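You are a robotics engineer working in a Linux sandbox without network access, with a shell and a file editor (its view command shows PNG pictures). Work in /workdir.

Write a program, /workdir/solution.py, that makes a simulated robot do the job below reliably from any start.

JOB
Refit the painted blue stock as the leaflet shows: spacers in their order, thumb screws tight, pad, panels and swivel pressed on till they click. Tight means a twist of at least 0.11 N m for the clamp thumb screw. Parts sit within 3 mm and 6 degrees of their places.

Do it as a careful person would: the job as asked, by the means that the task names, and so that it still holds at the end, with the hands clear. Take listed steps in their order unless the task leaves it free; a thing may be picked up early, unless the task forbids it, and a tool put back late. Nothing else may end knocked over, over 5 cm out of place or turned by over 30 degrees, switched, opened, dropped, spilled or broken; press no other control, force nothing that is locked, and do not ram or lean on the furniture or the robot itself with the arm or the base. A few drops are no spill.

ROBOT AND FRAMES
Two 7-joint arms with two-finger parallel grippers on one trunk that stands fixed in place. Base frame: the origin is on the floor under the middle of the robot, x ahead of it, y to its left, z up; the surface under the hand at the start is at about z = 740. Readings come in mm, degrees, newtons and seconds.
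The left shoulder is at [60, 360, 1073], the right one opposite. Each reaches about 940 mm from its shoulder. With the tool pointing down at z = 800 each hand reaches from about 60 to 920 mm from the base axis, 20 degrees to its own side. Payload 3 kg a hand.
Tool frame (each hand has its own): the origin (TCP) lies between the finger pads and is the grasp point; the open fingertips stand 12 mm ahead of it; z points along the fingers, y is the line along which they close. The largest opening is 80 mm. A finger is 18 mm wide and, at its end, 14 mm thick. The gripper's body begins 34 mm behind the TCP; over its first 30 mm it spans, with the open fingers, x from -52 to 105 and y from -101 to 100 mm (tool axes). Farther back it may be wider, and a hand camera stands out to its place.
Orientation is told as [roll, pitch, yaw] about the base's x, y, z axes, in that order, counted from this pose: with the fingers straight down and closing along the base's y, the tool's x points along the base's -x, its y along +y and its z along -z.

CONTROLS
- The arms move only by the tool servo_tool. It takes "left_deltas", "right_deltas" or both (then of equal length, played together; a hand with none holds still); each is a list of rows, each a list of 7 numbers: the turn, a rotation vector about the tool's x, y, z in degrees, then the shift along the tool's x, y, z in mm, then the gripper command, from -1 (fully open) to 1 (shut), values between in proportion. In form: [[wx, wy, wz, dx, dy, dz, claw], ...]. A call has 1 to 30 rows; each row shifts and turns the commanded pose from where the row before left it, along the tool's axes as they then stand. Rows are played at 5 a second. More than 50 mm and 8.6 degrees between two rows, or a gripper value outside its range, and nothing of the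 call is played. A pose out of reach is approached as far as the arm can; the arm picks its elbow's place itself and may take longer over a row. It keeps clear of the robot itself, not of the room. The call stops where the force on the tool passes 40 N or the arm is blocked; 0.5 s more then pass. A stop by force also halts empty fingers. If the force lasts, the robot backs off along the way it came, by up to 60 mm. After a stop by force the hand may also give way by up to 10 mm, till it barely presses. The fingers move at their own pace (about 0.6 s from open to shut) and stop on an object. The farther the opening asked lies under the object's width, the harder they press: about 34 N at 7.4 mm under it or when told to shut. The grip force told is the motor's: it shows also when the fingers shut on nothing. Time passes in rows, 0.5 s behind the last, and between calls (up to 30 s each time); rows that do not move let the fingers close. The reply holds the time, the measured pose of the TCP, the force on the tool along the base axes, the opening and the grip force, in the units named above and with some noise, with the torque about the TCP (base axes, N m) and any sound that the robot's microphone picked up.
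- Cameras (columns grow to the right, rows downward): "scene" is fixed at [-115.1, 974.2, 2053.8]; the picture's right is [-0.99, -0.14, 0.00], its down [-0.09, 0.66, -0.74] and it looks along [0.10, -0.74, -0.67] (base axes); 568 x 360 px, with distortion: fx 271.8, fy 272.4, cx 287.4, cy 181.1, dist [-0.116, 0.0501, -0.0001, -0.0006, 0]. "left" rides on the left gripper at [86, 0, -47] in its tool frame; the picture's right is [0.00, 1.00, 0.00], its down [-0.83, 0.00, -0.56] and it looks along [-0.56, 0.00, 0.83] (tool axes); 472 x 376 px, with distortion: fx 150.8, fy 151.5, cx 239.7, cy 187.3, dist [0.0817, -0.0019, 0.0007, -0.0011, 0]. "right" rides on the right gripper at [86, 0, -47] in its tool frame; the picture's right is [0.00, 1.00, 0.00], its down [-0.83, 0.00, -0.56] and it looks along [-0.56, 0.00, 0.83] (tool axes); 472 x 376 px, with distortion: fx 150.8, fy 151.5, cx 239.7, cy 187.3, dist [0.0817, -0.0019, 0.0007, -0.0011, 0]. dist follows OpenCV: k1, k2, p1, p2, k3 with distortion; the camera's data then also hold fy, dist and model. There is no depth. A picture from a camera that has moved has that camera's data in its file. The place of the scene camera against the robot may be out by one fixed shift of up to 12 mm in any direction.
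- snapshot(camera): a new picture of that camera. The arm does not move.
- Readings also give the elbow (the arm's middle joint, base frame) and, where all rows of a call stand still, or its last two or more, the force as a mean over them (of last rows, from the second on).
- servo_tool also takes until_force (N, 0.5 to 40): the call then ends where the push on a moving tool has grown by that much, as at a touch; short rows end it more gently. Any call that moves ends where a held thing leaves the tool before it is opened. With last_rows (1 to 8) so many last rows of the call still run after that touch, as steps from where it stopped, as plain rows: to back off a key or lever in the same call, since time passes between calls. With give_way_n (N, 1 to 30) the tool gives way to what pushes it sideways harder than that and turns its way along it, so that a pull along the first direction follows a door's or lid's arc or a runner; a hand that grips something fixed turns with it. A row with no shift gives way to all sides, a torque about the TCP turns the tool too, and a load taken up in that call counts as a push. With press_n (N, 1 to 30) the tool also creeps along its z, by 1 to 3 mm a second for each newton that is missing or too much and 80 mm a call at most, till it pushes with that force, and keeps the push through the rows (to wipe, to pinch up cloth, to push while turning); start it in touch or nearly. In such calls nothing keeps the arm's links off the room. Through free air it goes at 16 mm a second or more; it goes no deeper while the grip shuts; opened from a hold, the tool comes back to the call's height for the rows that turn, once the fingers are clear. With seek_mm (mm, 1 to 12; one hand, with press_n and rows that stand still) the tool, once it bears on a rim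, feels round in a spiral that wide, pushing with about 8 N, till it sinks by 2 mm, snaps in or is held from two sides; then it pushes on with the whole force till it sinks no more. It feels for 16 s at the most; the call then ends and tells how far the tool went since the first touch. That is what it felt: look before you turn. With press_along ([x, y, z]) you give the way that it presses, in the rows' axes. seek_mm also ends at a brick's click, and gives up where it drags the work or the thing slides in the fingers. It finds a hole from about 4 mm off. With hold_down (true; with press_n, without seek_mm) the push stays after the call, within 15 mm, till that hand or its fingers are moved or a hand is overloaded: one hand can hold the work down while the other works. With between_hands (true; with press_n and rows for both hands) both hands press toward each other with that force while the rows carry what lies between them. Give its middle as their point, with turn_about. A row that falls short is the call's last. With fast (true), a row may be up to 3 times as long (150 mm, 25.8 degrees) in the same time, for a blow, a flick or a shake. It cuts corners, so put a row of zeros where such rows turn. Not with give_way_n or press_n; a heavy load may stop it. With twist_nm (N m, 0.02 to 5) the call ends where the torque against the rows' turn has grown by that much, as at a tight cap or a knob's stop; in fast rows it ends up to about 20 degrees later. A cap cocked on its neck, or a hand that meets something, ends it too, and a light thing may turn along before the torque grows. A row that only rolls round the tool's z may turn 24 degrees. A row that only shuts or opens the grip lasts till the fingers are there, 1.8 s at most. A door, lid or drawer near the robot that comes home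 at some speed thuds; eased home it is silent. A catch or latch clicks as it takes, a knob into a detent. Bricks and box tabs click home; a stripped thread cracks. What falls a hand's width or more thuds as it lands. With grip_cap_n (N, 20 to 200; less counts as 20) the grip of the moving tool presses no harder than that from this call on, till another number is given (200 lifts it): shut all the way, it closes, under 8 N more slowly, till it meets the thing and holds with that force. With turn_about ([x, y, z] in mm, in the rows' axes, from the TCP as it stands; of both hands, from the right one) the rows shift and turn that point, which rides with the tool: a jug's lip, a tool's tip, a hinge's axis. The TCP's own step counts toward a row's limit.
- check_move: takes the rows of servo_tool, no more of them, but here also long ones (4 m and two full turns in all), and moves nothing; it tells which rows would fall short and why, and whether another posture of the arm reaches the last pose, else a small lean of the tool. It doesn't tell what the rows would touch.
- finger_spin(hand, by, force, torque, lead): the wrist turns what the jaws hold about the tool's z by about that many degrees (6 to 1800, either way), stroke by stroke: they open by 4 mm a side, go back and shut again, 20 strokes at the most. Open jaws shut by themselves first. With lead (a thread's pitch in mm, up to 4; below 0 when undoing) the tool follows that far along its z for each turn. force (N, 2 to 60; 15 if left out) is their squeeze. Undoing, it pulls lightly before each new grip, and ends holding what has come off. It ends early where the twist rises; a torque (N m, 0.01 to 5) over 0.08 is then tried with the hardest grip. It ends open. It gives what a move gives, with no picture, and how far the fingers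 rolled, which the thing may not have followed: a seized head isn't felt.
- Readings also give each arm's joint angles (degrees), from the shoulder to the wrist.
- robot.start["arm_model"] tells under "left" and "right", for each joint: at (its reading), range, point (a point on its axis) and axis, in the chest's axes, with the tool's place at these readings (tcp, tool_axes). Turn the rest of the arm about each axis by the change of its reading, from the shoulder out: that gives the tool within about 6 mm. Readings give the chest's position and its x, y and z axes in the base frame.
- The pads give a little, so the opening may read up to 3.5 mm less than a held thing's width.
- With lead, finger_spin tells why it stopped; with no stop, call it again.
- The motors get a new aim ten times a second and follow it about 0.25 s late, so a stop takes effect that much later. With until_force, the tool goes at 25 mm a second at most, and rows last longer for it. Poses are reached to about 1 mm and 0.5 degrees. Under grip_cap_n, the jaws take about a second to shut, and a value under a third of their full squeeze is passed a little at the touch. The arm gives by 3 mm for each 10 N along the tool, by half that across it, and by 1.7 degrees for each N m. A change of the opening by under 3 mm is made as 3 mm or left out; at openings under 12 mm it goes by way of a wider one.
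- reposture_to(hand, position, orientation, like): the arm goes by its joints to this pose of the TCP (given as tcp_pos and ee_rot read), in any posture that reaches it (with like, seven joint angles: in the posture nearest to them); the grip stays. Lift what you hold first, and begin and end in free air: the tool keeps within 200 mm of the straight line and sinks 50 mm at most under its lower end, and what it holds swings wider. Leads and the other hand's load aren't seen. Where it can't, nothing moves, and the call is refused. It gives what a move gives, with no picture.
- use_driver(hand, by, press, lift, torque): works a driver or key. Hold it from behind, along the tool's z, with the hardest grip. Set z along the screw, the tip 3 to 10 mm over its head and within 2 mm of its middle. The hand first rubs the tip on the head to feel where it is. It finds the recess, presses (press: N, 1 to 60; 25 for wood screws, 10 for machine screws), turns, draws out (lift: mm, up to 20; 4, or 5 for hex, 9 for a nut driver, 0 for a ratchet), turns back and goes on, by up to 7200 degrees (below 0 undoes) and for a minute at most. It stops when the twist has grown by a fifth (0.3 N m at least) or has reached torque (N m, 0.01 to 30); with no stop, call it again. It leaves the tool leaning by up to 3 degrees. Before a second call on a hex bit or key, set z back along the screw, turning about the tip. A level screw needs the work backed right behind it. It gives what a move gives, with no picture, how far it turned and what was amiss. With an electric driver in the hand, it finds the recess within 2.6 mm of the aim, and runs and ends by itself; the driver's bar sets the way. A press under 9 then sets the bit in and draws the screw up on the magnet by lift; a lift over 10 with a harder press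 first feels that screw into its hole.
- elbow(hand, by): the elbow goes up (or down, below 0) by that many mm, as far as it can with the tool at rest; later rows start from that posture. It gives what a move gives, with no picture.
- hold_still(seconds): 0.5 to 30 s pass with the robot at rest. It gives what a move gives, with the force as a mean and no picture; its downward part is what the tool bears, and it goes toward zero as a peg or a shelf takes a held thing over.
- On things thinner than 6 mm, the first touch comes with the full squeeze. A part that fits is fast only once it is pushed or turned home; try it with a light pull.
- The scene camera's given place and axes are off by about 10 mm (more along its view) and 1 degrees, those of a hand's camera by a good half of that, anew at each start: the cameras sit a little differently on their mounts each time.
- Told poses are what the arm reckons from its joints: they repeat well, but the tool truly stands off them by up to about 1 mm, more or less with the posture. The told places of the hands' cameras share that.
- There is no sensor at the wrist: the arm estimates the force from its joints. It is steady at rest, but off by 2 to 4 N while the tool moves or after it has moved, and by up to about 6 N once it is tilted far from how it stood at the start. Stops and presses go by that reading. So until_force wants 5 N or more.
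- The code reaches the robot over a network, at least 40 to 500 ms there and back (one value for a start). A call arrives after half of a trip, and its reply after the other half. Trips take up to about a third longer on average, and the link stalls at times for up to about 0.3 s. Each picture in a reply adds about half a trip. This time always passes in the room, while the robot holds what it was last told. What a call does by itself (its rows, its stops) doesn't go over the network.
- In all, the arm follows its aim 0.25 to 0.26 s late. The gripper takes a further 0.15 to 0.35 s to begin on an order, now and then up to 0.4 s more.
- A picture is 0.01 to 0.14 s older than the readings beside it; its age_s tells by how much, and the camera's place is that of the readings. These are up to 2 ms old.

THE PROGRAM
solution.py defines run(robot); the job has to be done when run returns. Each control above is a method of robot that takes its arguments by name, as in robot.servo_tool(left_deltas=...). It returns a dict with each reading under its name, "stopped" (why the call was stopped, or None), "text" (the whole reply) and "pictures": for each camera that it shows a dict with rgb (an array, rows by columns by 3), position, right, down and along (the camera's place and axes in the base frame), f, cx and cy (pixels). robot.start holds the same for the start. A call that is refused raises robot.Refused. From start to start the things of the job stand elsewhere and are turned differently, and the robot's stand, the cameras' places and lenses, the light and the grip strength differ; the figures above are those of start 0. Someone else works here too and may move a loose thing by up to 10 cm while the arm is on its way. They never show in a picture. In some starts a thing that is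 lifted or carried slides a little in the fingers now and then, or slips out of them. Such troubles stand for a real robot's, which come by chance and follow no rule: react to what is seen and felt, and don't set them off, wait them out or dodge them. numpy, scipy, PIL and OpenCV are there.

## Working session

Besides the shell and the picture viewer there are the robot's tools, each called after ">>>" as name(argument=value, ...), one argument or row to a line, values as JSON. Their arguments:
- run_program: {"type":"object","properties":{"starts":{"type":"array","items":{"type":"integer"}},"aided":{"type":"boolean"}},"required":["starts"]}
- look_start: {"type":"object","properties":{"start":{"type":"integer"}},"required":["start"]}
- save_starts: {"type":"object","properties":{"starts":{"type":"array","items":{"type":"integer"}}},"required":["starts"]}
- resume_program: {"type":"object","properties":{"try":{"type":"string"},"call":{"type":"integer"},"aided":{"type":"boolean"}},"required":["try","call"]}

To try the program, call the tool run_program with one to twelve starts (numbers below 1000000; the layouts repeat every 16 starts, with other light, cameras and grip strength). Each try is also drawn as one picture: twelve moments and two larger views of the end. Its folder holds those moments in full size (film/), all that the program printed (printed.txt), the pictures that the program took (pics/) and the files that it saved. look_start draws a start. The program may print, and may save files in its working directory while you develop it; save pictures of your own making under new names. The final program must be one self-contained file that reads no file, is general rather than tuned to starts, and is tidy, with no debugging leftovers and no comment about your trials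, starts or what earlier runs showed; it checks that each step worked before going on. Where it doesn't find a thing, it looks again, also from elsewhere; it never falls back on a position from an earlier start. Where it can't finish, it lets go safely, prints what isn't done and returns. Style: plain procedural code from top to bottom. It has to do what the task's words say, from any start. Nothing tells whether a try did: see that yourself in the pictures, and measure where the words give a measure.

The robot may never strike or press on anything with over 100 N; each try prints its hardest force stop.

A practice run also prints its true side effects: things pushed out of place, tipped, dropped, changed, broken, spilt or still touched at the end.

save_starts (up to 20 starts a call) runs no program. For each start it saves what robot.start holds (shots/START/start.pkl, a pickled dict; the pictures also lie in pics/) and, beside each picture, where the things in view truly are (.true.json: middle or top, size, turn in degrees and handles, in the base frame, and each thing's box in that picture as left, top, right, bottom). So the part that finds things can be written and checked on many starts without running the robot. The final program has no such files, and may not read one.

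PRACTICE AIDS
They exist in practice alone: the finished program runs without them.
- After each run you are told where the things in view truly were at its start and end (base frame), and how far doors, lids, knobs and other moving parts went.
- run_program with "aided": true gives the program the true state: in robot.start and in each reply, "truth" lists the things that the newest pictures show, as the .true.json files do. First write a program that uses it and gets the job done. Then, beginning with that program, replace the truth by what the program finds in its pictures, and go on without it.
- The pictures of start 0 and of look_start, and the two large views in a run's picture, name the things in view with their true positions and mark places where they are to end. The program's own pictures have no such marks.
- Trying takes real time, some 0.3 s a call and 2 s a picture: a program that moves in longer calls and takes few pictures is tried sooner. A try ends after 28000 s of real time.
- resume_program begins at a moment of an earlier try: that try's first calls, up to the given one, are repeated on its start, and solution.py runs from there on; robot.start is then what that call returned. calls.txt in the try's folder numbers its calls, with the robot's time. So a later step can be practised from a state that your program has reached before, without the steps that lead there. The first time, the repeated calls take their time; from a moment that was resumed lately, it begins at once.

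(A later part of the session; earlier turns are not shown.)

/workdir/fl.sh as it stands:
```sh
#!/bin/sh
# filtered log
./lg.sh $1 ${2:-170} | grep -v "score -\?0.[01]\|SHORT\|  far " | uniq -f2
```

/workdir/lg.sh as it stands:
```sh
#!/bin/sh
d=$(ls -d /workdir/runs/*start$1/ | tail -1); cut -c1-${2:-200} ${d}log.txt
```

>>> run_program(
  starts=[85,86,87,88,89,90,91,92,93,94,95,96],
  aided=true,
)

```text
start 85: the program ran to its end; ended at 1639 s after 972 calls; force stops 0; side effects: none; picture: runs/084_start85/film.png
truly, at the start (base frame, mm): white butt spacer middle [685.0, -264.0, 771.0], turned 0.0 degrees; grey butt spacer middle [685.0, -159.0, 771.0], turned 0.0 degrees; orange butt spacer middle [685.0, -212.0, 771.0], turned 0.0 degrees; blue cheek rest middle [523.0, -3.0, 771.0], turned 88.0 degrees; black recoil pad middle [685.0, -318.0, 771.0], turned 0.0 degrees; clamp thumb screw middle [492.0, 499.0, 766.0], turned -131.0 degrees; clamp thumb screw middle [573.0, 384.0, 762.0], turned -104.0 degrees; carbon side panel middle [697.0, 355.0, 760.0], turned 167.0 degrees; rubber grip panel middle [795.0, 322.0, 750.0], turned -1.0 degrees; push button swivel middle [519.0, 345.0, 784.0], turned 0.0 degrees; blue butt stock middle [676.0, 142.0, 785.0], turned -90.0 degrees; beige work board middle [630.0, 70.0, 764.0], turned -90.0 degrees
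truly, at the end (base frame, mm): white butt spacer middle [677.0, -28.0, 784.0], turned -1.0 degrees; grey butt spacer middle [677.0, -36.0, 784.0], turned -1.0 degrees; orange butt spacer middle [677.0, -44.0, 784.0], turned -1.0 degrees; blue cheek rest middle [637.0, 70.0, 785.0], turned -91.0 degrees; black recoil pad middle [676.0, -61.0, 785.0], turned -1.0 degrees; clamp thumb screw middle [650.0, 30.0, 808.0], turned 139.0 degrees; clamp thumb screw middle [650.0, 108.0, 808.0], turned 11.0 degrees; carbon side panel middle [700.0, 96.0, 805.0], turned 89.0 degrees; rubber grip panel middle [702.0, 242.0, 806.0], turned -90.0 degrees; push button swivel middle [707.0, -1.0, 815.0], turned -92.0 degrees; blue butt stock middle [677.0, 144.0, 785.0], turned -91.0 degrees; beige work board middle [630.0, 71.0, 764.0], turned -90.0 degrees; stock leaflet middle [926.0, 47.0, 873.0], turned -97.0 degrees
done

start 86: the program ran to its end; ended at 1459 s after 964 calls; force stops 1, the hardest at 40 N; side effects: none; picture: runs/084_start86/film.png
truly, at the start (base frame, mm): white butt spacer middle [635.0, -214.0, 771.0], turned 0.0 degrees; grey butt spacer middle [635.0, -109.0, 771.0], turned 0.0 degrees; orange butt spacer middle [635.0, -162.0, 771.0], turned 0.0 degrees; blue cheek rest middle [465.0, 4.0, 771.0], turned -140.0 degrees; black recoil pad middle [635.0, -268.0, 771.0], turned 0.0 degrees; clamp thumb screw middle [613.0, 410.0, 765.0], turned 114.0 degrees; clamp thumb screw middle [459.0, 283.0, 765.0], turned -36.0 degrees; carbon side panel middle [740.0, 430.0, 755.0], turned -118.0 degrees; rubber grip panel middle [412.0, 458.0, 750.0], turned 168.0 degrees; push button swivel middle [469.0, 395.0, 784.0],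 turned 0.0 degrees; blue butt stock middle [626.0, 193.0, 785.0], turned -90.0 degrees; beige work board middle [580.0, 120.0, 764.0], turned -90.0 degrees
truly, at the end (base frame, mm): white butt spacer middle [621.0, 21.0, 784.0], turned -2.0 degrees; grey butt spacer middle [621.0, 13.0, 784.0], turned -2.0 degrees; orange butt spacer middle [620.0, 5.0, 784.0], turned -2.0 degrees; blue cheek rest middle [585.0, 120.0, 785.0], turned -92.0 degrees; black recoil pad middle [620.0, -12.0, 785.0], turned -2.0 degrees; clamp thumb screw middle [595.0, 80.0, 808.0], turned -166.0 degrees; clamp thumb screw middle [598.0, 158.0, 808.0], turned 136.0 degrees; carbon side panel middle [648.0, 144.0, 805.0], turned -92.0 degrees; rubber grip panel middle [653.0, 290.0, 806.0], turned 88.0 degrees; push button swivel middle [652.0, 48.0, 815.0], turned -94.0 degrees; blue butt stock middle [625.0, 193.0, 785.0], turned -92.0 degrees; beige work board middle [580.0, 121.0, 764.0], turned -90.0 degrees; stock leaflet middle [938.0, 144.0, 873.0], turned -104.0 degrees
done

start 87: the program ran to its end; ended at 1715 s after 1051 calls; force stops 0; side effects: none; picture: runs/084_start87/film.png
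truly, at the start (base frame, mm): white butt spacer middle [685.0, -314.0, 771.0], turned 0.0 degrees; grey butt spacer middle [685.0, -209.0, 771.0], turned 0.0 degrees; orange butt spacer middle [685.0, -262.0, 771.0], turned 0.0 degrees; blue cheek rest middle [539.0, 49.0, 771.0], turned 92.0 degrees; black recoil pad middle [685.0, -368.0, 771.0], turned 0.0 degrees; clamp thumb screw middle [767.0, 289.0, 765.0], turned -115.0 degrees; clamp thumb screw middle [503.0, 224.0, 765.0], turned 75.0 degrees; carbon side panel middle [769.0, 380.0, 757.0], turned -49.0 degrees; rubber grip panel middle [559.0, 407.0, 762.0], turned -12.0 degrees; push button swivel middle [519.0, 295.0, 784.0], turned 0.0 degrees; blue butt stock middle [676.0, 93.0, 785.0], turned -90.0 degrees; beige work board middle [630.0, 20.0, 764.0], turned -90.0 degrees
truly, at the end (base frame, mm): white butt spacer middle [679.0, -76.0, 784.0], turned 0.0 degrees; grey butt spacer middle [679.0, -84.0, 784.0], turned 0.0 degrees; orange butt spacer middle [679.0, -93.0, 784.0], turned 0.0 degrees; blue cheek rest middle [638.0, 21.0, 785.0], turned -91.0 degrees; black recoil pad middle [679.0, -110.0, 785.0], turned 0.0 degrees; clamp thumb screw middle [652.0, 60.0, 808.0], turned 137.0 degrees; clamp thumb screw middle [651.0, -18.0, 808.0], turned -167.0 degrees; carbon side panel middle [702.0, 48.0, 805.0], turned -90.0 degrees; rubber grip panel middle [702.0, 194.0, 806.0], turned -90.0 degrees; push button swivel middle [709.0, -49.0, 815.0], turned -93.0 degrees; blue butt stock middle [678.0, 95.0, 785.0], turned -90.0 degrees; beige work board middle [630.0, 21.0, 764.0], turned -90.0 degrees; stock leaflet middle [926.0, 100.0, 873.0], turned -87.0 degrees
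trying again: the first thumb screw was not gripped well
trying again: the carbon panel has slipped
done

start 88: the program ran to its end; ended at 1753 s after 1302 calls; force stops 1, the hardest at 40 N; side effects: none; picture: runs/084_start88/film.png
truly, at the start (base frame, mm): white butt spacer middle [535.0, -214.0, 771.0], turned 0.0 degrees; grey butt spacer middle [535.0, -109.0, 771.0], turned 0.0 degrees; orange butt spacer middle [535.0, -162.0, 771.0], turned 0.0 degrees; blue cheek rest middle [367.0, -49.0, 771.0], turned 85.0 degrees; black recoil pad middle [535.0, -268.0, 771.0], turned 0.0 degrees; clamp thumb screw middle [370.0, 358.0, 765.0], turned -5.0 degrees; clamp thumb screw middle [335.0, 214.0, 765.0], turned -55.0 degrees; carbon side panel middle [536.0, 502.0, 764.0], turned -140.0 degrees; rubber grip panel middle [321.0, 278.0, 756.0], turned 91.0 degrees; push button swivel middle [369.0, 395.0, 784.0], turned 0.0 degrees; blue butt stock middle [526.0, 193.0, 785.0], turned -90.0 degrees; beige work board middle [480.0, 120.0, 764.0], turned -90.0 degrees; stock leaflet middle [805.0, 180.0, 873.0], turned -101.0 degrees
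truly, at the end (base frame, mm): white butt spacer middle [526.0, 23.0, 784.0], turned -1.0 degrees; grey butt spacer middle [526.0, 15.0, 784.0], turned -1.0 degrees; orange butt spacer middle [526.0, 7.0, 784.0], turned -1.0 degrees; blue cheek rest middle [487.0, 120.0, 785.0], turned -90.0 degrees; black recoil pad middle [525.0, -11.0, 785.0], turned -1.0 degrees; clamp thumb screw middle [500.0, 159.0, 808.0], turned 92.0 degrees; clamp thumb screw middle [499.0, 81.0, 808.0], turned -163.0 degrees; carbon side panel middle [550.0, 146.0, 805.0], turned 89.0 degrees; rubber grip panel middle [552.0, 292.0, 806.0], turned 90.0 degrees; push button swivel middle [557.0, 50.0, 815.0], turned -94.0 degrees; blue butt stock middle [527.0, 194.0, 785.0], turned -91.0 degrees; beige work board middle [480.0, 121.0, 764.0], turned -90.0 degrees; stock leaflet middle [805.0, 180.0, 873.0], turned -101.0 degrees
trying again: the cheek rest has slipped
trying again: the second thumb screw did not find its holes
done

start 89: the program ran to its end; ended at 1507 s after 976 calls; force stops 0; side effects: none; picture: runs/084_start89/film.png
truly, at the start (base frame, mm): white butt spacer middle [685.0, -364.0, 771.0], turned 0.0 degrees; grey butt spacer middle [685.0, -259.0, 771.0], turned 0.0 degrees; orange butt spacer middle [685.0, -312.0, 771.0], turned 0.0 degrees; blue cheek rest middle [503.0, -279.0, 771.0], turned -100.0 degrees; black recoil pad middle [685.0, -418.0, 771.0], turned 0.0 degrees; clamp thumb screw middle [647.0, 413.0, 753.0], turned -7.0 degrees; clamp thumb screw middle [470.0, 35.0, 754.0], turned 132.0 degrees; carbon side panel middle [780.0, 280.0, 755.0], turned 31.0 degrees; rubber grip panel middle [482.0, 393.0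, 757.0], turned -21.0 degrees; push button swivel middle [519.0, 245.0, 784.0], turned 0.0 degrees; blue butt stock middle [676.0, 42.0, 785.0], turned -90.0 degrees; beige work board middle [630.0, -30.0, 764.0], turned -90.0 degrees
truly, at the end (base frame, mm): white butt spacer middle [676.0, -128.0, 784.0], turned -1.0 degrees; grey butt spacer middle [676.0, -136.0, 784.0], turned -1.0 degrees; orange butt spacer middle [675.0, -144.0, 784.0], turned -1.0 degrees; blue cheek rest middle [637.0, -30.0, 785.0], turned -92.0 degrees; black recoil pad middle [675.0, -162.0, 785.0], turned -1.0 degrees; clamp thumb screw middle [649.0, -70.0, 808.0], turned 161.0 degrees; clamp thumb screw middle [651.0, 8.0, 808.0], turned -165.0 degrees; carbon side panel middle [701.0, -5.0, 805.0], turned -91.0 degrees; rubber grip panel middle [704.0, 141.0, 806.0], turned -91.0 degrees; push button swivel middle [707.0, -101.0, 815.0], turned -93.0 degrees; blue butt stock middle [678.0, 43.0, 785.0], turned -91.0 degrees; beige work board middle [630.0, -29.0, 764.0], turned -90.0 degrees; stock leaflet middle [963.0, -43.0, 873.0], turned -95.0 degrees
done

start 90: the program ran to its end; ended at 1351 s after 1032 calls; force stops 0; side effects: painted screw0 on the floor; picture: runs/084_start90/film.png
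truly, at the start (base frame, mm): white butt spacer middle [685.0, -264.0, 771.0], turned 0.0 degrees; grey butt spacer middle [685.0, -159.0, 771.0], turned 0.0 degrees; orange butt spacer middle [685.0, -212.0, 771.0], turned 0.0 degrees; blue cheek rest middle [505.0, -41.0, 771.0], turned 41.0 degrees; black recoil pad middle [685.0, -318.0, 771.0], turned 0.0 degrees; clamp thumb screw middle [477.0, 476.0, 765.0], turned -105.0 degrees; clamp thumb screw middle [579.0, 106.0, 765.0], turned 53.0 degrees; carbon side panel middle [789.0, 402.0, 755.0], turned -163.0 degrees; rubber grip panel middle [554.0, 252.0, 762.0], turned 21.0 degrees; push button swivel middle [519.0, 345.0, 784.0], turned 0.0 degrees; blue butt stock middle [676.0, 143.0, 785.0], turned -90.0 degrees; beige work board middle [630.0, 70.0, 764.0], turned -90.0 degrees
truly, at the end (base frame, mm): white butt spacer middle [679.0, -27.0, 784.0], turned -1.0 degrees; grey butt spacer middle [678.0, -35.0, 784.0], turned -1.0 degrees; orange butt spacer middle [678.0, -43.0, 784.0], turned -1.0 degrees; blue cheek rest middle [640.0, 71.0, 785.0], turned -91.0 degrees; black recoil pad middle [678.0, -60.0, 785.0], turned -1.0 degrees; clamp thumb screw middle [521.0, -199.0, 762.0], turned 70.0 degrees; carbon side panel middle [790.0, 402.0, 755.0], turned -164.0 degrees; rubber grip panel middle [554.0, 253.0, 762.0], turned 21.0 degrees; push button swivel middle [520.0, 346.0, 784.0], turned 0.0 degrees; blue butt stock middle [679.0, 145.0, 785.0], turned -91.0 degrees; beige work board middle [630.0, 71.0, 764.0], turned -90.0 degrees; stock leaflet middle [933.0, -2.0, 873.0], turned -93.0 degrees
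trying again: the first thumb screw was not gripped well
trying again: the first thumb screw is not where it was
trying again: the first thumb screw is nowhere to be seen
trying again: the first thumb screw is not where it was
trying again: the first thumb screw is not where it was
trying again: the first thumb screw is not where it was
trying again: the first thumb screw is nowhere to be seen
trying again: the first thumb screw is nowhere to be seen
trying again: the first thumb screw is nowhere to be seen
trying again: the first thumb screw is not where it was
trying again: the first thumb screw is not where it was
not done: first thumb screw, second thumb screw, rubber panel, carbon panel, swivel

start 91: the program ran to its end; ended at 1588 s after 1121 calls; force stops 0; side effects: none; picture: runs/084_start91/film.png
truly, at the start (base frame, mm): white butt spacer middle [585.0, -364.0, 771.0], turned 0.0 degrees; grey butt spacer middle [585.0, -259.0, 771.0], turned 0.0 degrees; orange butt spacer middle [585.0, -312.0, 771.0], turned 0.0 degrees; blue cheek rest middle [432.0, -436.0, 771.0], turned 103.0 degrees; black recoil pad middle [585.0, -418.0, 771.0], turned 0.0 degrees; clamp thumb screw middle [526.0, 247.0, 765.0], turned 147.0 degrees; clamp thumb screw middle [481.0, 343.0, 761.0], turned 156.0 degrees; carbon side panel middle [415.0, 144.0, 760.0], turned -77.0 degrees; rubber grip panel middle [662.0, 319.0, 763.0], turned -47.0 degrees; push button swivel middle [419.0, 245.0, 784.0], turned 0.0 degrees; blue butt stock middle [576.0, 42.0, 785.0], turned -90.0 degrees; beige work board middle [530.0, -30.0, 764.0], turned -90.0 degrees; stock leaflet middle [870.0, 2.0, 873.0], turned -108.0 degrees
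truly, at the end (base frame, mm): white butt spacer middle [577.0, -127.0, 784.0], turned -1.0 degrees; grey butt spacer middle [577.0, -135.0, 784.0], turned -1.0 degrees; orange butt spacer middle [577.0, -143.0, 784.0], turned -1.0 degrees; blue cheek rest middle [537.0, -29.0, 785.0], turned -91.0 degrees; black recoil pad middle [576.0, -160.0, 785.0], turned -1.0 degrees; clamp thumb screw middle [550.0, 10.0, 808.0], turned 45.0 degrees; clamp thumb screw middle [550.0, -68.0, 808.0], turned 166.0 degrees; carbon side panel middle [600.0, -3.0, 805.0], turned -91.0 degrees; rubber grip panel middle [602.0, 143.0, 806.0], turned -90.0 degrees; push button swivel middle [607.0, -99.0, 815.0], turned -91.0 degrees; blue butt stock middle [577.0, 45.0, 785.0], turned -91.0 degrees; beige work board middle [530.0, -29.0, 764.0], turned -90.0 degrees; stock leaflet middle [870.0, 2.0, 873.0], turned -108.0 degrees
trying again: the first thumb screw was not gripped well
done

start 92: the program ran to its end; ended at 1459 s after 976 calls; force stops 0; side effects: none; picture: runs/084_start92/film.png
truly, at the start (base frame, mm): white butt spacer middle [635.0, -264.0, 771.0], turned 0.0 degrees; grey butt spacer middle [635.0, -159.0, 771.0], turned 0.0 degrees; orange butt spacer middle [635.0, -212.0, 771.0], turned 0.0 degrees; blue cheek rest middle [470.0, -28.0, 771.0], turned 66.0 degrees; black recoil pad middle [635.0, -318.0, 771.0], turned 0.0 degrees; clamp thumb screw middle [535.0, 350.0, 766.0], turned -147.0 degrees; clamp thumb screw middle [508.0, 257.0, 766.0], turned -112.0 degrees; carbon side panel middle [744.0, 431.0, 755.0], turned 129.0 degrees; rubber grip panel middle [632.0, 403.0, 762.0], turned 132.0 degrees; push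 button swivel middle [469.0, 345.0, 784.0], turned 0.0 degrees; blue butt stock middle [626.0, 143.0, 785.0], turned -90.0 degrees; beige work board middle [580.0, 70.0, 764.0], turned -90.0 degrees
truly, at the end (base frame, mm): white butt spacer middle [623.0, -28.0, 784.0], turned -1.0 degrees; grey butt spacer middle [623.0, -36.0, 784.0], turned -1.0 degrees; orange butt spacer middle [623.0, -45.0, 784.0], turned -1.0 degrees; blue cheek rest middle [586.0, 70.0, 785.0], turned -91.0 degrees; black recoil pad middle [623.0, -62.0, 785.0], turned -1.0 degrees; clamp thumb screw middle [597.0, 30.0, 808.0], turned 74.0 degrees; clamp thumb screw middle [599.0, 108.0, 808.0], turned 136.0 degrees; carbon side panel middle [649.0, 95.0, 805.0], turned 89.0 degrees; rubber grip panel middle [653.0, 241.0, 806.0], turned 89.0 degrees; push button swivel middle [655.0, -1.0, 815.0], turned -92.0 degrees; blue butt stock middle [626.0, 143.0, 785.0], turned -91.0 degrees; beige work board middle [580.0, 71.0, 764.0], turned -90.0 degrees; stock leaflet middle [911.0, 48.0, 873.0], turned -93.0 degrees
done

start 93: the program ran to its end; ended at 2041 s after 1311 calls; force stops 0; side effects: none; picture: runs/084_start93/film.png
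truly, at the start (base frame, mm): white butt spacer middle [635.0, -264.0, 771.0], turned 0.0 degrees; grey butt spacer middle [635.0, -159.0, 771.0], turned 0.0 degrees; orange butt spacer middle [635.0, -212.0, 771.0], turned 0.0 degrees; blue cheek rest middle [469.0, -338.0, 771.0], turned 114.0 degrees; black recoil pad middle [635.0, -318.0, 771.0], turned 0.0 degrees; clamp thumb screw middle [616.0, 449.0, 765.0], turned -62.0 degrees; clamp thumb screw middle [517.0, 158.0, 765.0], turned 10.0 degrees; carbon side panel middle [729.0, 435.0, 756.0], turned -177.0 degrees; rubber grip panel middle [482.0, 258.0, 762.0], turned 125.0 degrees; push button swivel middle [469.0, 345.0, 784.0], turned 0.0 degrees; blue butt stock middle [626.0, 142.0, 785.0], turned -90.0 degrees; beige work board middle [580.0, 70.0, 764.0], turned -90.0 degrees
truly, at the end (base frame, mm): white butt spacer middle [626.0, -28.0, 784.0], turned -1.0 degrees; grey butt spacer middle [626.0, -36.0, 784.0], turned -1.0 degrees; orange butt spacer middle [625.0, -44.0, 784.0], turned -1.0 degrees; blue cheek rest middle [588.0, 70.0, 785.0], turned -91.0 degrees; black recoil pad middle [625.0, -61.0, 785.0], turned -1.0 degrees; clamp thumb screw middle [599.0, 31.0, 808.0], turned -161.0 degrees; clamp thumb screw middle [601.0, 109.0, 808.0], turned -178.0 degrees; carbon side panel middle [651.0, 96.0, 805.0], turned 89.0 degrees; rubber grip panel middle [653.0, 242.0, 806.0], turned 88.0 degrees; push button swivel middle [657.0, -1.0, 815.0], turned -92.0 degrees; blue butt stock middle [628.0, 144.0, 785.0], turned -91.0 degrees; beige work board middle [580.0, 71.0, 764.0], turned -90.0 degrees; stock leaflet middle [918.0, 30.0, 873.0], turned -88.0 degrees
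trying again: the left camera could not be checked against the stock
trying again: the left camera could not be checked against the stock
trying again: the left arm does not reach
trying again: the left arm does not get up
trying again: the left arm does not get up
done

start 94: the program ran to its end; ended at 1727 s after 966 calls; force stops 0; side effects: none; picture: runs/084_start94/film.png
truly, at the start (base frame, mm): white butt spacer middle [585.0, -364.0, 771.0], turned 0.0 degrees; grey butt spacer middle [585.0, -259.0, 771.0], turned 0.0 degrees; orange butt spacer middle [585.0, -312.0, 771.0], turned 0.0 degrees; blue cheek rest middle [419.0, 22.0, 771.0], turned 163.0 degrees; black recoil pad middle [585.0, -418.0, 771.0], turned 0.0 degrees; clamp thumb screw middle [531.0, 268.0, 765.0], turned 119.0 degrees; clamp thumb screw middle [690.0, 341.0, 765.0], turned -45.0 degrees; carbon side panel middle [630.0, 320.0, 764.0], turned -90.0 degrees; rubber grip panel middle [496.0, 356.0, 762.0], turned 88.0 degrees; blue butt stock middle [576.0, 43.0, 785.0], turned -90.0 degrees; beige work board middle [530.0, -30.0, 764.0], turned -90.0 degrees; stock leaflet middle [842.0, -49.0, 873.0], turned -89.0 degrees; wooden rod handle middle [810.0, 445.0, 811.0], turned -90.0 degrees
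truly, at the end (base frame, mm): white butt spacer middle [578.0, -127.0, 784.0], turned -1.0 degrees; grey butt spacer middle [577.0, -135.0, 784.0], turned -1.0 degrees; orange butt spacer middle [577.0, -144.0, 784.0], turned -1.0 degrees; blue cheek rest middle [538.0, -30.0, 785.0], turned -91.0 degrees; black recoil pad middle [577.0, -161.0, 785.0], turned -1.0 degrees; clamp thumb screw middle [551.0, 9.0, 808.0], turned 165.0 degrees; clamp thumb screw middle [550.0, -69.0, 808.0], turned -172.0 degrees; carbon side panel middle [601.0, -4.0, 805.0], turned -90.0 degrees; rubber grip panel middle [602.0, 142.0, 806.0], turned 89.0 degrees; push button swivel middle [608.0, -100.0, 815.0], turned -93.0 degrees; blue butt stock middle [577.0, 44.0, 785.0], turned -91.0 degrees; beige work board middle [530.0, -29.0, 764.0], turned -90.0 degrees; stock leaflet middle [842.0, -49.0, 873.0], turned -89.0 degrees
done

start 95: the program ran to its end; ended at 1641 s after 1077 calls; force stops 0; side effects: none; picture: runs/084_start95/film.png
truly, at the start (base frame, mm): white butt spacer middle [635.0, -314.0, 771.0], turned 0.0 degrees; grey butt spacer middle [635.0, -209.0, 771.0], turned 0.0 degrees; orange butt spacer middle [635.0, -262.0, 771.0], turned 0.0 degrees; blue cheek rest middle [480.0, 9.0, 771.0], turned 118.0 degrees; black recoil pad middle [635.0, -368.0, 771.0], turned 0.0 degrees; clamp thumb screw middle [592.0, 300.0, 766.0], turned -168.0 degrees; clamp thumb screw middle [504.0, 348.0, 766.0], turned -15.0 degrees; carbon side panel middle [746.0, 376.0, 755.0], turned 41.0 degrees; rubber grip panel middle [484.0, 162.0, 762.0], turned 160.0 degrees; push button swivel middle [469.0, 295.0, 784.0], turned 0.0 degrees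; blue butt stock middle [626.0, 92.0, 785.0], turned -90.0 degrees; beige work board middle [580.0, 20.0, 764.0], turned -90.0 degrees; stock leaflet middle [908.0, 17.0, 873.0], turned -84.0 degrees
truly, at the end (base frame, mm): white butt spacer middle [628.0, -77.0, 784.0], turned -1.0 degrees; grey butt spacer middle [627.0, -85.0, 784.0], turned -1.0 degrees; orange butt spacer middle [627.0, -93.0, 784.0], turned -1.0 degrees; blue cheek rest middle [588.0, 21.0, 785.0], turned -90.0 degrees; black recoil pad middle [627.0, -110.0, 785.0], turned -1.0 degrees; clamp thumb screw middle [600.0, -19.0, 808.0], turned 168.0 degrees; clamp thumb screw middle [601.0, 59.0, 808.0], turned -158.0 degrees; carbon side panel middle [651.0, 47.0, 805.0], turned 89.0 degrees; rubber grip panel middle [652.0, 193.0, 806.0], turned 89.0 degrees; push button swivel middle [658.0, -50.0, 815.0], turned -91.0 degrees; blue butt stock middle [627.0, 95.0, 785.0], turned -91.0 degrees; beige work board middle [581.0, 21.0, 764.0], turned -90.0 degrees; stock leaflet middle [908.0, 17.0, 873.0], turned -84.0 degrees
trying again: the cheek rest has slipped
trying again: the left arm does not reach
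trying again: the left arm does not get up
done

start 96: the program ran to its end; ended at 1442 s after 978 calls; force stops 0; side effects: none; picture: runs/084_start96/film.png
truly, at the start (base frame, mm): white butt spacer middle [685.0, -314.0, 771.0], turned 0.0 degrees; grey butt spacer middle [685.0, -209.0, 771.0], turned 0.0 degrees; orange butt spacer middle [685.0, -262.0, 771.0], turned 0.0 degrees; blue cheek rest middle [513.0, -399.0, 771.0], turned 156.0 degrees; black recoil pad middle [685.0, -368.0, 771.0], turned 0.0 degrees; clamp thumb screw middle [567.0, 453.0, 765.0], turned 56.0 degrees; clamp thumb screw middle [528.0, 129.0, 765.0], turned -60.0 degrees; carbon side panel middle [745.0, 370.0, 764.0], turned 167.0 degrees; rubber grip panel middle [584.0, 346.0, 763.0], turned 107.0 degrees; push button swivel middle [519.0, 295.0, 784.0], turned 0.0 degrees; blue butt stock middle [676.0, 92.0, 785.0], turned -90.0 degrees; beige work board middle [630.0, 20.0, 764.0], turned -90.0 degrees
truly, at the end (base frame, mm): white butt spacer middle [676.0, -78.0, 784.0], turned -1.0 degrees; grey butt spacer middle [676.0, -86.0, 784.0], turned -1.0 degrees; orange butt spacer middle [676.0, -94.0, 784.0], turned -1.0 degrees; blue cheek rest middle [638.0, 20.0, 785.0], turned -91.0 degrees; black recoil pad middle [676.0, -112.0, 785.0], turned -1.0 degrees; clamp thumb screw middle [650.0, -20.0, 808.0], turned 16.0 degrees; clamp thumb screw middle [651.0, 58.0, 808.0], turned 177.0 degrees; carbon side panel middle [701.0, 45.0, 805.0], turned 89.0 degrees; rubber grip panel middle [704.0, 191.0, 806.0], turned 89.0 degrees; push button swivel middle [707.0, -51.0, 815.0], turned -94.0 degrees; blue butt stock middle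 [678.0, 93.0, 785.0], turned -91.0 degrees; beige work board middle [630.0, 21.0, 764.0], turned -90.0 degrees; stock leaflet middle [960.0, 78.0, 873.0], turned -87.0 degrees
done
```

```bash
cd /workdir; ./fl.sh 90 190 | head -60
```

```text
  30    34 calibrated right [-1.3 -1.1 -1.8  0.1  0.2 -0.6] [136.2 128.7 112.5]
  30    34    stock [  0.   0. 785.] yaw 0.2 err [-1.2  0.3 -0. ] yaw 0.0
  59    72 calibrated left [-1.   5.   3.9  0.4 -0.1 -0.4] [155.4 143.8 123. ]
  59    72    stock [  0.    0.  785.2] yaw -0.4 err [-0.   0.   0.2] yaw 0.0
  59    72   survey
  89   108    leaflet [ 158. -140.    0.] -3.4 score 0.61
 102   131    fit first thumb screw score 0.37 at [-195.4  342.9  766.6] yaw -23.8 tilt 89.0 | err [-0.1  0.2  1.4] true yaw -105.0 tilt 90 pics [22]
 102   131    fit first thumb screw score 0.36 at [-195.5  343.   766.6] yaw 146.7 tilt 89.3 | err [-0.1  0.2  1.4] true yaw -105.0 tilt 90 pics [22]
 103   131   carry first thumb screw to [-80.  245.  766.5] yaw -45
 103   131   pick left first thumb screw cost 22.3 lean [-19.5  10.3] yaw -28 at [19.4  0.   4. ] cant 0
 107   159     shut on 0.0 miss [0.8 2.1 3.5] F [1.6 1.  8.4] J [-30.4, 22.8, 9.1, 134.9, 16.4, 40.4, -63.4]
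 108   161 TROUBLE <run_path>.Trouble: the first thumb screw was not gripped well ['secure_screws', 'f', 'carry', 'f', 'pick']
 109   161       heard: thud
 110   164   survey
 140   194    leaflet [ 162. -140.    0.] -3.4 score 0.59
 140   194    MISSING ['first thumb screw']
 140   194 PART white spacer real 220
 153   211    fit second thumb screw score 0.43 at [-100.9  -49.7  765.9] yaw -10.5 tilt 91.2 | err [-0.3 -0.1  0.2] true yaw -28.0 tilt 90 pics [33]
 154   211   carry second thumb screw to [-160.  -355.   766.5] yaw 135
 154   211   pick left second thumb screw cost 9.0 lean [  3.8 -11.2] yaw -118 at [5.9 0.8 0.8] cant 0
 159   240     shut on 25.3 miss [-0.2 -0.1 -0.5] F [-0.4 -1.8 -1.3] J [2.3, 37.3, 23.1, 119.9, -55.6, 26.1, -47.0]
 160   241    picked w 25.3
 163   246    inhand second thumb screw shift [0. 0. 0.] turn [0. 0. 0.] w 25.3 at [-160.4 -354.9  827.4] yaw 45.1 tilt 66.9 | err [-0.5  0.2 -0.5] true yaw 33.0 tilt 66 pic 37
 166   254      feel left [ -0.  -0. -21.] went 15.2 at [-159.9 -352.9  772. ] F [-1.2 -0.9  1.3] stop
 181   269    fit cheek rest score 0.50 at [-152.5 -203.8  771.2] yaw 130.8 tilt 0.4 | err [ 1.2 -0.3  0.4] true yaw 41.0 tilt 0 pics [38]
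 182   269   carry cheek rest to [-120. -105.  771.] yaw 180
 182   269   pick left cheek rest cost 0.0 lean [0.2 0.3] yaw -139 at [0.8 0.  4. ] cant 0
 191   284     shut on 30.7 miss [ 0.1  0.3 -0.4] F [-0.8 -1.4 -0.2] J [8.6, 47.3, 34.9, 106.2, -40.8, 40.5, -71.4]
 192   286    picked w 30.7
 196   290    inhand cheek rest shift [-0.9  0.  -1.7] turn [ 0.3 -3.1  0.1] w 30.7 at [-120.5 -105.4  823.7] yaw 89.6 tilt 3.3 | err [ 0.  -0.2  1.9] true yaw 0.0 tilt 1 pic 42
 199   297      feel left [ -0.  -0. -21.] went 10.8 at [-119.6 -105.1  777.5] F [ 2.  -1.1 -1.2] stop
 216   323    stock [ -0.9  -0.  785.5] yaw 0.1 err [-0.9 -0.   0.5] yaw 0.0
 228   334    fit white spacer score 0.61 at [  11.1 -406.4  771.7] yaw 0.3 tilt 0.1 | err [-0.5  0.5  0.7] true yaw 0.0 tilt 90 pics [46]
 229   334   pick right white spacer cost 7.0 lean [-0.  -0.1] yaw 0 at [ 0.  0. 20.] cant 0
 234   342     shut on 7.0 miss [-0.2 -0.2  0.1] F [ 0.8  0.3 -1.3] J [-1.6, 38.8, 10.5, 107.6, -11.7, 34.6, 16.2]
 235   344    picked w 7.0
 239   353      feel right [ -0.  -0. -21.] went 14.6 at [   2.7 -214.9  791.9] F [ 0.7  0.4 -0.3] stop
 240   354      press right 12 at [   3.5 -214.4  791.7] F [-1.3 -1.3 12. ]
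 245   362      feel right [-0.  11.5  0. ] went 11.2 at [   2.8 -201.3  805.3] F [ 0.7 -0.4 -1.6] 
 246   364      feel right [-0. 22.  0.] went 18.1 at [   2.2 -183.2  805.2] F [-0.5 -6.   1.3] 
 253   379      feel right [-0.  31.6  0.1] went 25.3 at [   3.4 -183.9  795.7] F [ 0.  -1.   0.1] stop
 267   391    stock [ -0.7   2.2 785.4] yaw 0.1 err [-0.7  0.3  0.4] yaw 0.0
 267   391    fit white spacer score 0.61 at [   2.4 -169.   785.4] yaw 0.2 tilt 0.3 | err [0.3 1.  1.4] true yaw 0.0 tilt 90 pics [50]
 267   391   home white spacer
 267   391 PART grey spacer real 349
 279   401    stock [ -0.8   2.3 785.5] yaw 0.1 err [-0.8  0.3  0.5] yaw 0.0
 291   413    fit grey spacer score 0.41 at [  11.  -301.2  772. ] yaw 0.1 tilt 1.0 | err [ 0.  -0.2  1. ] true yaw 0.0 tilt 90 pics [56]
 292   413   pick right grey spacer cost 7.0 lean [-1.  -0.1] yaw 0 at [ 0.  0. 20.] cant 0
 296   419     shut on 7.0 miss [ 0.3 -0.  -0. ] F [ 0.6  0.2 -1.1] J [7.4, 42.3, 11.4, 100.9, -13.8, 38.4, 26.9]
 297   421    picked w 7.0
 302   430      feel right [ -0.  -0. -21.] went 14.3 at [   3.4 -212.3  792.3] F [ 1.6  0.9 -0.7] stop
 303   432      press right 12 at [   3.7 -212.1  792.1] F [-2.1  0.7 12. ]
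 310   441      feel right [-0.  11.5  0. ] went 11.2 at [   2.6 -199.   805.6] F [-0.6 -0.1 -0.9] 
 311   443      feel right [-0. 22.  0.] went 8.4 at [   3.6 -190.6  806.1] F [ 0.7 -2.  -1.3] stop
 319   459      feel right [-0.1 33.3  0. ] went 24.9 at [   3.  -191.6  796.1] F [-0.2  0.9 -2. ] stop
 333   471    stock [ -0.8   2.5 785.4] yaw 0.1 err [-0.9  0.6  0.4] yaw 0.0
 333   471    fit grey spacer score 0.64 at [   2.1 -176.8  785.3] yaw 0.3 tilt 0.3 | err [-0.   0.2  1.3] true yaw 0.0 tilt 90 pics [60]
 333   471   home grey spacer
 333   471 PART orange spacer real 390
 345   480    stock [ -0.8   2.5 785.3] yaw 0.1 err [-0.8  0.5  0.3] yaw 0.0
```

```bash
cd /workdir && ./fl.sh 93 230 | head -24; echo ...; ./fl.sh 93 230 | grep -B4 -A3 "does not" | head -60; echo; ./fl.sh 95 230 | grep -B4 -A3 "does not" | head -30
```

```text
  29    33 calibrated right [-5.1  2.2  1.6 -0.4 -0.1 -0.2] [150.6 137.6 118.8]
  29    33    stock [  0.    0.  785.1] yaw -0.0 err [ 0.2 -0.3  0.1] yaw 0.0
 115   143 TROUBLE <run_path>.Trouble: the left camera could not be checked against the stock ['prepare', 'f', 'calibrate']
 147   188 calibrated right [-5.2  2.3  1.4 -0.4 -0.  -0.3] [150.4 137.2 118. ]
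 147   188    stock [  0.    0.  785.3] yaw 0.0 err [ 0.1 -0.2  0.3] yaw 0.0
 232   296 TROUBLE <run_path>.Trouble: the left camera could not be checked against the stock ['prepare', 'f', 'calibrate']
 264   342 calibrated right [-5.2  1.9  1.7 -0.4 -0.1 -0.2] [148.8 136.  117.1]
 264   342    stock [  0.    0.  784.7] yaw -0.0 err [ 0.3 -0.2 -0.3] yaw 0.0
 322   417 calibrated left [ 3.3 -4.6 16.5  0.1  0.3 -0.3] [133.5 128.5 113.9]
 322   417    stock [  0.    0.  785.5] yaw -0.1 err [0.2 1.5 0.5] yaw 0.0
 322   417   survey
 353   459    leaflet [ 194. -120.    0.] 1.4 score 0.61
 353   459 PART white spacer real 244
 366   482    fit first thumb screw score 0.50 at [-121.3   11.3  765.7] yaw 109.8 tilt 89.7 | err [-0.2  0.6  0.6] true yaw 10.0 tilt 90 pics [85]
 367   482   carry first thumb screw to [-140.    45.   766.5] yaw -90
 367   482   pick left first thumb screw cost 3.2 lean [  4.3 -14.1] yaw -163 at [1.9 0.  0.5] cant 0
 375   520     shut on 25.6 miss [-0.1 -0.1  0.3] F [-0.1  2.1 -2.2] J [-6.7, 30.3, 25.5, 134.7, -78.2, 20.6, -73.8]
 376   521    picked w 25.6
 379   528    inhand first thumb screw shift [0. 0. 0.] turn [0. 0. 0.] w 25.6 at [-140.    44.1  827.7] yaw -179.8 tilt 67.2 | err [-0.4 -0.3 -0.1] true yaw 175.0 tilt 68 pic 89
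 384   538      feel left [ -0.  -0. -21.] went 14.8 at [-139.9   45.3  768.7] F [-0.4  0.2  0.2] stop
 401   559    stock [ -0.   -1.7 784.7] yaw -0.1 err [ 0.1 -0.2 -0.3] yaw 0.0
 413   570    fit white spacer score 0.62 at [   9.5 -408.   771.9] yaw 0.0 tilt 0.7 | err [ 0.2 -0.6  0.9] true yaw 0.0 tilt 90 pics [93]
 414   570   pick right white spacer cost 7.0 lean [ 0.7 -0. ] yaw 0 at [ 0.  0. 20.] cant 0
 420   579     shut on 6.8 miss [-0.  -0.2 -0.2] F [-0.2  0.4 -0.5] J [-6.5, 33.4, 15.0, 118.8, -15.9, 29.3, 20.3]
...
 932  1439    inhand second thumb screw shift [0.1 1.  0.9] turn [-0.3  1.3  0.5] w 25.2 at [ -24.4 -111.4  845.6] yaw 178.9 tilt 1.7 | err [-0.7  1.2  1.1] true yaw -165.0 tilt 1 pic 165
 938  1446      feel left [ -0.   -0.  -13.5] went 2.6 at [ -29.  -113.2  838.9] F [ 0.7  1.7 -0.7] stop
 941  1450      feel left [ -0.   -0.  -13.5] went 1.6 at [ -27.6 -113.9  839.9] F [1.2 1.2 1. ] stop
 946  1457      feel left [ -0.   -0.  -13.5] went 10.0 at [ -28.6 -112.7  831.5] F [ 1.2  0.9 -0.3] stop
 951  1464 TROUBLE <run_path>.Trouble: the left arm does not reach ['f', 'refit', 'drive_home', 'tighten', 'lower', 'travel']
 953  1466 PART second thumb screw real 838
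 953  1466   survey
 954  1466       unreachable : row 2, 3 (row 2: joint 5, 6 at its end (1 is at the shoulder); short by 245.0 mm and 50.0 degrees; another p
 955  1466       unreachable : row 2, 3, 4 (row 2: joint 5, 6 at its end (1 is at the shoulder); short by 139.0 mm and 18.0 degrees; anothe
 961  1472 TROUBLE <run_path>.Trouble: the left arm does not get up ['f', 'refit', 'f', 'survey', 'take_over', 'park', 'get_up']
 963  1474 PART second thumb screw real 841
 963  1474   survey
 964  1474       unreachable : row 2, 3 (row 2: joint 5, 6 at its end (1 is at the shoulder); short by 98.0 mm and 37.0 degrees; another po
 971  1480 TROUBLE <run_path>.Trouble: the left arm does not get up ['f', 'refit', 'f', 'survey', 'take_over', 'park', 'get_up']
 973  1482 PART second thumb screw real 844
 973  1482   survey
 994  1505    leaflet [ 194. -116.    0.] 2.9 score 0.60

 761  1129     shut on 25.3 miss [-0.1  0.3 -0.1] F [ 2.   2.2 -0.5] J [-12.0, 32.3, 10.5, 125.7, 66.7, 34.7, 39.3]
 762  1130    picked w 25.3
 769  1139    inhand second thumb screw shift [ 0.   0.2 -0.4] turn [-0.  -0.3  0. ] w 25.3 at [ -25.1 -110.3  865.9] yaw 179.9 tilt 0.5 | err [-0.2 -0.5  1.4] true yaw 168.0 tilt 1 pic 117
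 771  1144      feel left [ -0.   -0.  -13.5] went 10.6 at [ -28.1 -111.7  829.7] F [-0.2  1.8 -0.2] stop
 776  1152 TROUBLE <run_path>.Trouble: the left arm does not reach ['f', 'refit', 'drive_home', 'tighten', 'lower', 'travel']
 778  1154 PART second thumb screw real 740
 778  1154   survey
 779  1154       unreachable : row 2, 3 (row 2: joint 5, 6 at its end (1 is at the shoulder); short by 243.0 mm and 56.0 degrees; another p
 780  1154       unreachable : row 2, 3, 4 (row 2: joint 5, 6 at its end (1 is at the shoulder); short by 139.0 mm and 21.0 degrees; anothe
 787  1161 TROUBLE <run_path>.Trouble: the left arm does not get up ['f', 'refit', 'f', 'survey', 'take_over', 'park', 'get_up']
 789  1163 PART second thumb screw real 743
 789  1163   survey
 790  1163       unreachable : row 2, 3 (row 2: joint 5, 6 at its end (1 is at the shoulder); short by 157.0 mm and 37.0 degrees; another p
```

```bash
cd /workdir && sed -n 1,205p src/f_plan.py
```

```text
# ---------------------------------------------------------------- keeping clear

CELL = 2.0
LOOSE_TOP = 791.0
WRIST_RANGE = (-195.0, 100.0)
ELBOW_UP = [-20.0, -17.0, 0.0, 149.0, 0.0, 48.0, -20.0]
REACH, STEEPEST, UPPER_ARM, FOREARM = 808.0, 54.0, 326.6, 392.8
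MEETING = vec(500, 0, 960)
BUTT_ZONE = box((-200, 125), (-268, -160), (BOARD,))
COMB_ZONE = box((-240, -40), (-150, 0), (BOARD,))


def enter(heights, piece):
    """Raises a height map to the top of a convex piece given in the bench frame."""
    hull = cv2.convexHull(((piece[:, :2] - CORNER) / CELL).astype(np.float32))
    layer = cv2.fillConvexPoly(np.zeros_like(heights), np.round(hull * 8).astype(np.int32), piece[:, 2].max(), shift=3)
    np.maximum(heights, layer, out=heights)


def height_map(*left_out):
    heights = np.full((EXTENT[::-1] / CELL).astype(int), TABLE, np.float32)
    fixed = [(dict(pieces=[WORK_BOARD, *FIXTURES, *NEIGHBOUR]), S["bench"]), (dict(pieces=LEAFLET), S["leaflet"])]
    for shape, pose in fixed + standing(*left_out):
        for piece in shape["pieces"]:
            enter(heights, on_bench(at(pose, piece)))
    return heights


def widened(heights, margin):
    size = 2 * round(margin / CELL) + 1
    return cv2.dilate(heights, cv2.getStructuringElement(cv2.MORPH_ELLIPSE, (size, size)))


def margin_maps(*left_out):
    """Height maps from roomy to tight, each with the cost of needing it."""
    heights = height_map(*left_out)
    return [(widened(heights, 8), 0.0), (widened(heights, 4), 3.0), (widened(heights, 2), 7.0), (heights, 14.0)]


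def under(heights, pose, points):
    """The map's values under points that ride on a pose, and the points' own heights."""
    local = at(chain(inverse(S["bench"]), pose), points)
    cells = np.clip(np.round((local[:, :2] - CORNER) / CELL), 0, EXTENT / CELL - 1).astype(int)
    return heights[cells[:, 1], cells[:, 0]], local[:, 2]


def clearance(heights, pose, points):
    below, own = under(heights, pose, points)
    return (own - below).min()


def from_shoulder(hand, pose):
    return at(pose, vec(0, 0, -215)) - vec(60, 360 * SIDE[hand], 1073)


def wrist_angle(hand, pose, yaw):
    """Rough reading of the last joint for a pose whose yaw is counted without wrapping."""
    return SIDE[hand] * (yaw - heading(from_shoulder(hand, pose)))


def unwrapped_yaw(hand, pose, near=np.mean(WRIST_RANGE)):
    yaw = lean_and_yaw(pose[1])[1]
    return min((yaw - 360, yaw, yaw + 360), key=lambda y: abs(wrist_angle(hand, pose, y) - near))


def wrist_bend(hand, pose):
    """Reading of the sixth joint with the arm in the plane of the tool's z, and the wrist's distance from the shoulder."""
    flange = from_shoulder(hand, pose)
    along = flange @ pose[1][:, 2] + 8
    across = math.sqrt(max(flange @ flange - (along - 8) ** 2, 0)) - 88
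    span = math.hypot(along, across)
    corner = math.acos(np.clip((FOREARM ** 2 + span ** 2 - UPPER_ARM ** 2) / (2 * FOREARM * span), -1, 1))
    return math.degrees(math.atan2(across, along) - corner) - 12.1, span


def strain(hand, pose):
    """Cost of a tool pose for the arm: infinite where it is likely out of reach."""
    lean = math.degrees(math.acos(np.clip(-pose[1][2, 2], -1, 1)))
    reach = np.linalg.norm(from_shoulder(hand, pose))
    bend, span = wrist_bend(hand, pose)
    if lean > STEEPEST or reach > REACH or bend < -26 or span < 225:
        return math.inf
    wrist = wrist_angle(hand, pose, unwrapped_yaw(hand, pose))
    spare = min(wrist - WRIST_RANGE[0], WRIST_RANGE[1] - wrist)
    if spare < 0:
        return math.inf
    return lean / 12 + max(0, reach - 760) / 10 + max(0, 60 - spare) / 15 + max(0, -bend) / 6


def awkwardness(maps, hand, pose, points):
    """Cost of a tool pose among the things on the bench: infinite where the hand does not fit."""
    cost = strain(hand, pose)
    if cost == math.inf or clearance(maps[-1][0], pose, points) < 0.7:
        return math.inf
    cost += 12 * sum(np.linalg.norm(pose[0] - p) < 10 and np.abs(np.diag(R.T @ pose[1])).min() > 0.97 for p, R in S["failures"])
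    return cost + next(extra for heights, extra in maps if clearance(heights, pose, points) >= 0.7)


def route(hand, start, yaw, end):
    """Poses from start, whose unwrapped yaw is given, to end, with the wrist turning its free way."""
    turned = unwrapped_yaw(hand, end) - yaw
    leans = lean_and_yaw(start[1])[0], lean_and_yaw(end[1])[0]
    count = max(1, math.ceil(abs(turned) / 40))
    return [(start[0] + share * (end[0] - start[0]),
             upright(yaw + share * turned, *(leans[0] + share * (leans[1] - leans[0]))[:2]))
            for share in np.arange(count + 1) / count]


def present_yaw(hand):
    return unwrapped_yaw(hand, S["command"][hand], S["reply"][hand + "_joint angles"][6])


def free_height(hand, poses, jaws):
    """Height of the TCP at which the hand and its load pass over everything along these poses."""
    heights = np.maximum(widened(height_map(), 14), LOOSE_TOP)
    points = hand_points(jaws, S["jaws"][hand])
    if hand in S["held"]:
        name, held = S["held"][hand][:2]
        points = np.vstack([points, at(held, PARTS[name]["hull"])])
    between = list(poses)
    for a, b in zip(poses, poses[1:]):
        count = math.ceil(np.linalg.norm(b[0] - a[0]) / 20) + 3
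        between += [(a[0] + (b[0] - a[0]) * i / count, turn(angle_of(b[1] @ a[1].T) * i / count) @ a[1]) for i in range(count)]
    return max(pose[0][2] + 12 - clearance(heights, pose, points) for pose in between)


def raised(pose, height):
    return vec(*pose[0][:2], max(pose[0][2], height)), pose[1]


def reachable(hand, poses):
    """Asks the robot whether the arm can visit these poses in turn, coming from above."""
    path, yaw = [S["command"][hand]], present_yaw(hand)
    for pose in poses:
        path += route(hand, raised(path[-1], 860), yaw, raised(pose, 860)) + [pose]
        yaw = unwrapped_yaw(hand, pose)
    rows = [r for a, b in zip(path, path[1:]) for r in rows_between(hand, a, b, 300.0, 60.0)]
    return listen(S["robot"].check_move(**{hand + "_deltas": rows[:30]}))["text"].startswith("every row")


def travel(hand, p, R, jaws=None):
    """Goes through the free air over the bench to a pose, or to the lowest safe place above it."""
    end = (np.asarray(p, float), R)
    jaws = S["jaws"][hand] if jaws is None else jaws
    pace = 25.0 if hand in S["held"] else 45.0
    across = route(hand, S["command"][hand], present_yaw(hand), end)
    height = free_height(hand, across, jaws)
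    across, end = [raised(pose, height) for pose in across], raised(end, free_height(hand, [end], jaws))
    stopped = across[0][0][2] > tool(hand)[0][2] + 2 and move(hand, across[0][0], S["command"][hand][1], step=pace)
    stopped = stopped or move(hand, across[-1][0], R, jaws, pace, via=across[1:-1])
    if not stopped and np.linalg.norm(tool(hand)[0] - end[0]) > 2:
        stopped = move(hand, *end, step=pace)
    if stopped:
        check_grip(hand)
        raise Trouble("the %s arm was stopped on its way" % hand)
    if np.linalg.norm(tool(hand)[0] - end[0]) > 4 or np.linalg.norm(angle_of(R.T @ tool(hand)[1])) > 3:
        raise Trouble("the %s arm does not reach" % hand)


def lower(hand, p, R, jaws=None):
    """Travels to above a pose and sinks to it, ready to stop at a touch."""
    travel(hand, p, R, jaws)
    if settle(hand, p, R, guard=9, step=5):
        raise Trouble("the %s hand met something on its way down" % hand)


def twist(hand):
    """How far the upper arm is turned round. It wanders over many moves, and brings the elbow near the trunk."""
    return abs(S["reply"][hand + "_joint angles"][2])


def get_up(hand):
    """Lifts a hand well over the bench. Near the trunk or at full stretch, that works only towards the middle of its reach."""
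    for inward in (0, 1):
        take_pose_as_aim(hand)
        x, _, z = tool(hand)[0]
        if z < 970:
            shift(hand, (980 - z) * Z + inward * np.clip(550 - x, -150, 150) * X, step=20)
    if tool(hand)[0][2] < 950:
        raise Trouble("the %s arm does not get up" % hand)


def park(hand):
    """Takes a hand to its own side, with the elbow up. An arm that is too wound up for that goes by its joints."""
    place = [450.0, 500.0 * SIDE[hand], 1000.0]
    if np.linalg.norm(tool(hand)[0] - place) > 10:
        with contextlib.suppress(Trouble):
            travel(hand, place, upright())
    if np.linalg.norm(tool(hand)[0] - place) < 10 and twist(hand) < 15:
        return
    get_up(hand)
    with contextlib.suppress(S["robot"].Refused):
        call("reposture_to", hand=hand, position=place, orientation=[0.0, 0.0, 0.0], like=ELBOW_UP)
    take_pose_as_aim(hand)
    if np.linalg.norm(tool(hand)[0] - place) > 10:
        raise Trouble("the %s arm does not get out of the way" % hand)


def take_over(hand):
    """Gives one hand the bench to itself."""
    park(other(hand))
    if twist(hand) > 55:
        park(hand)
```

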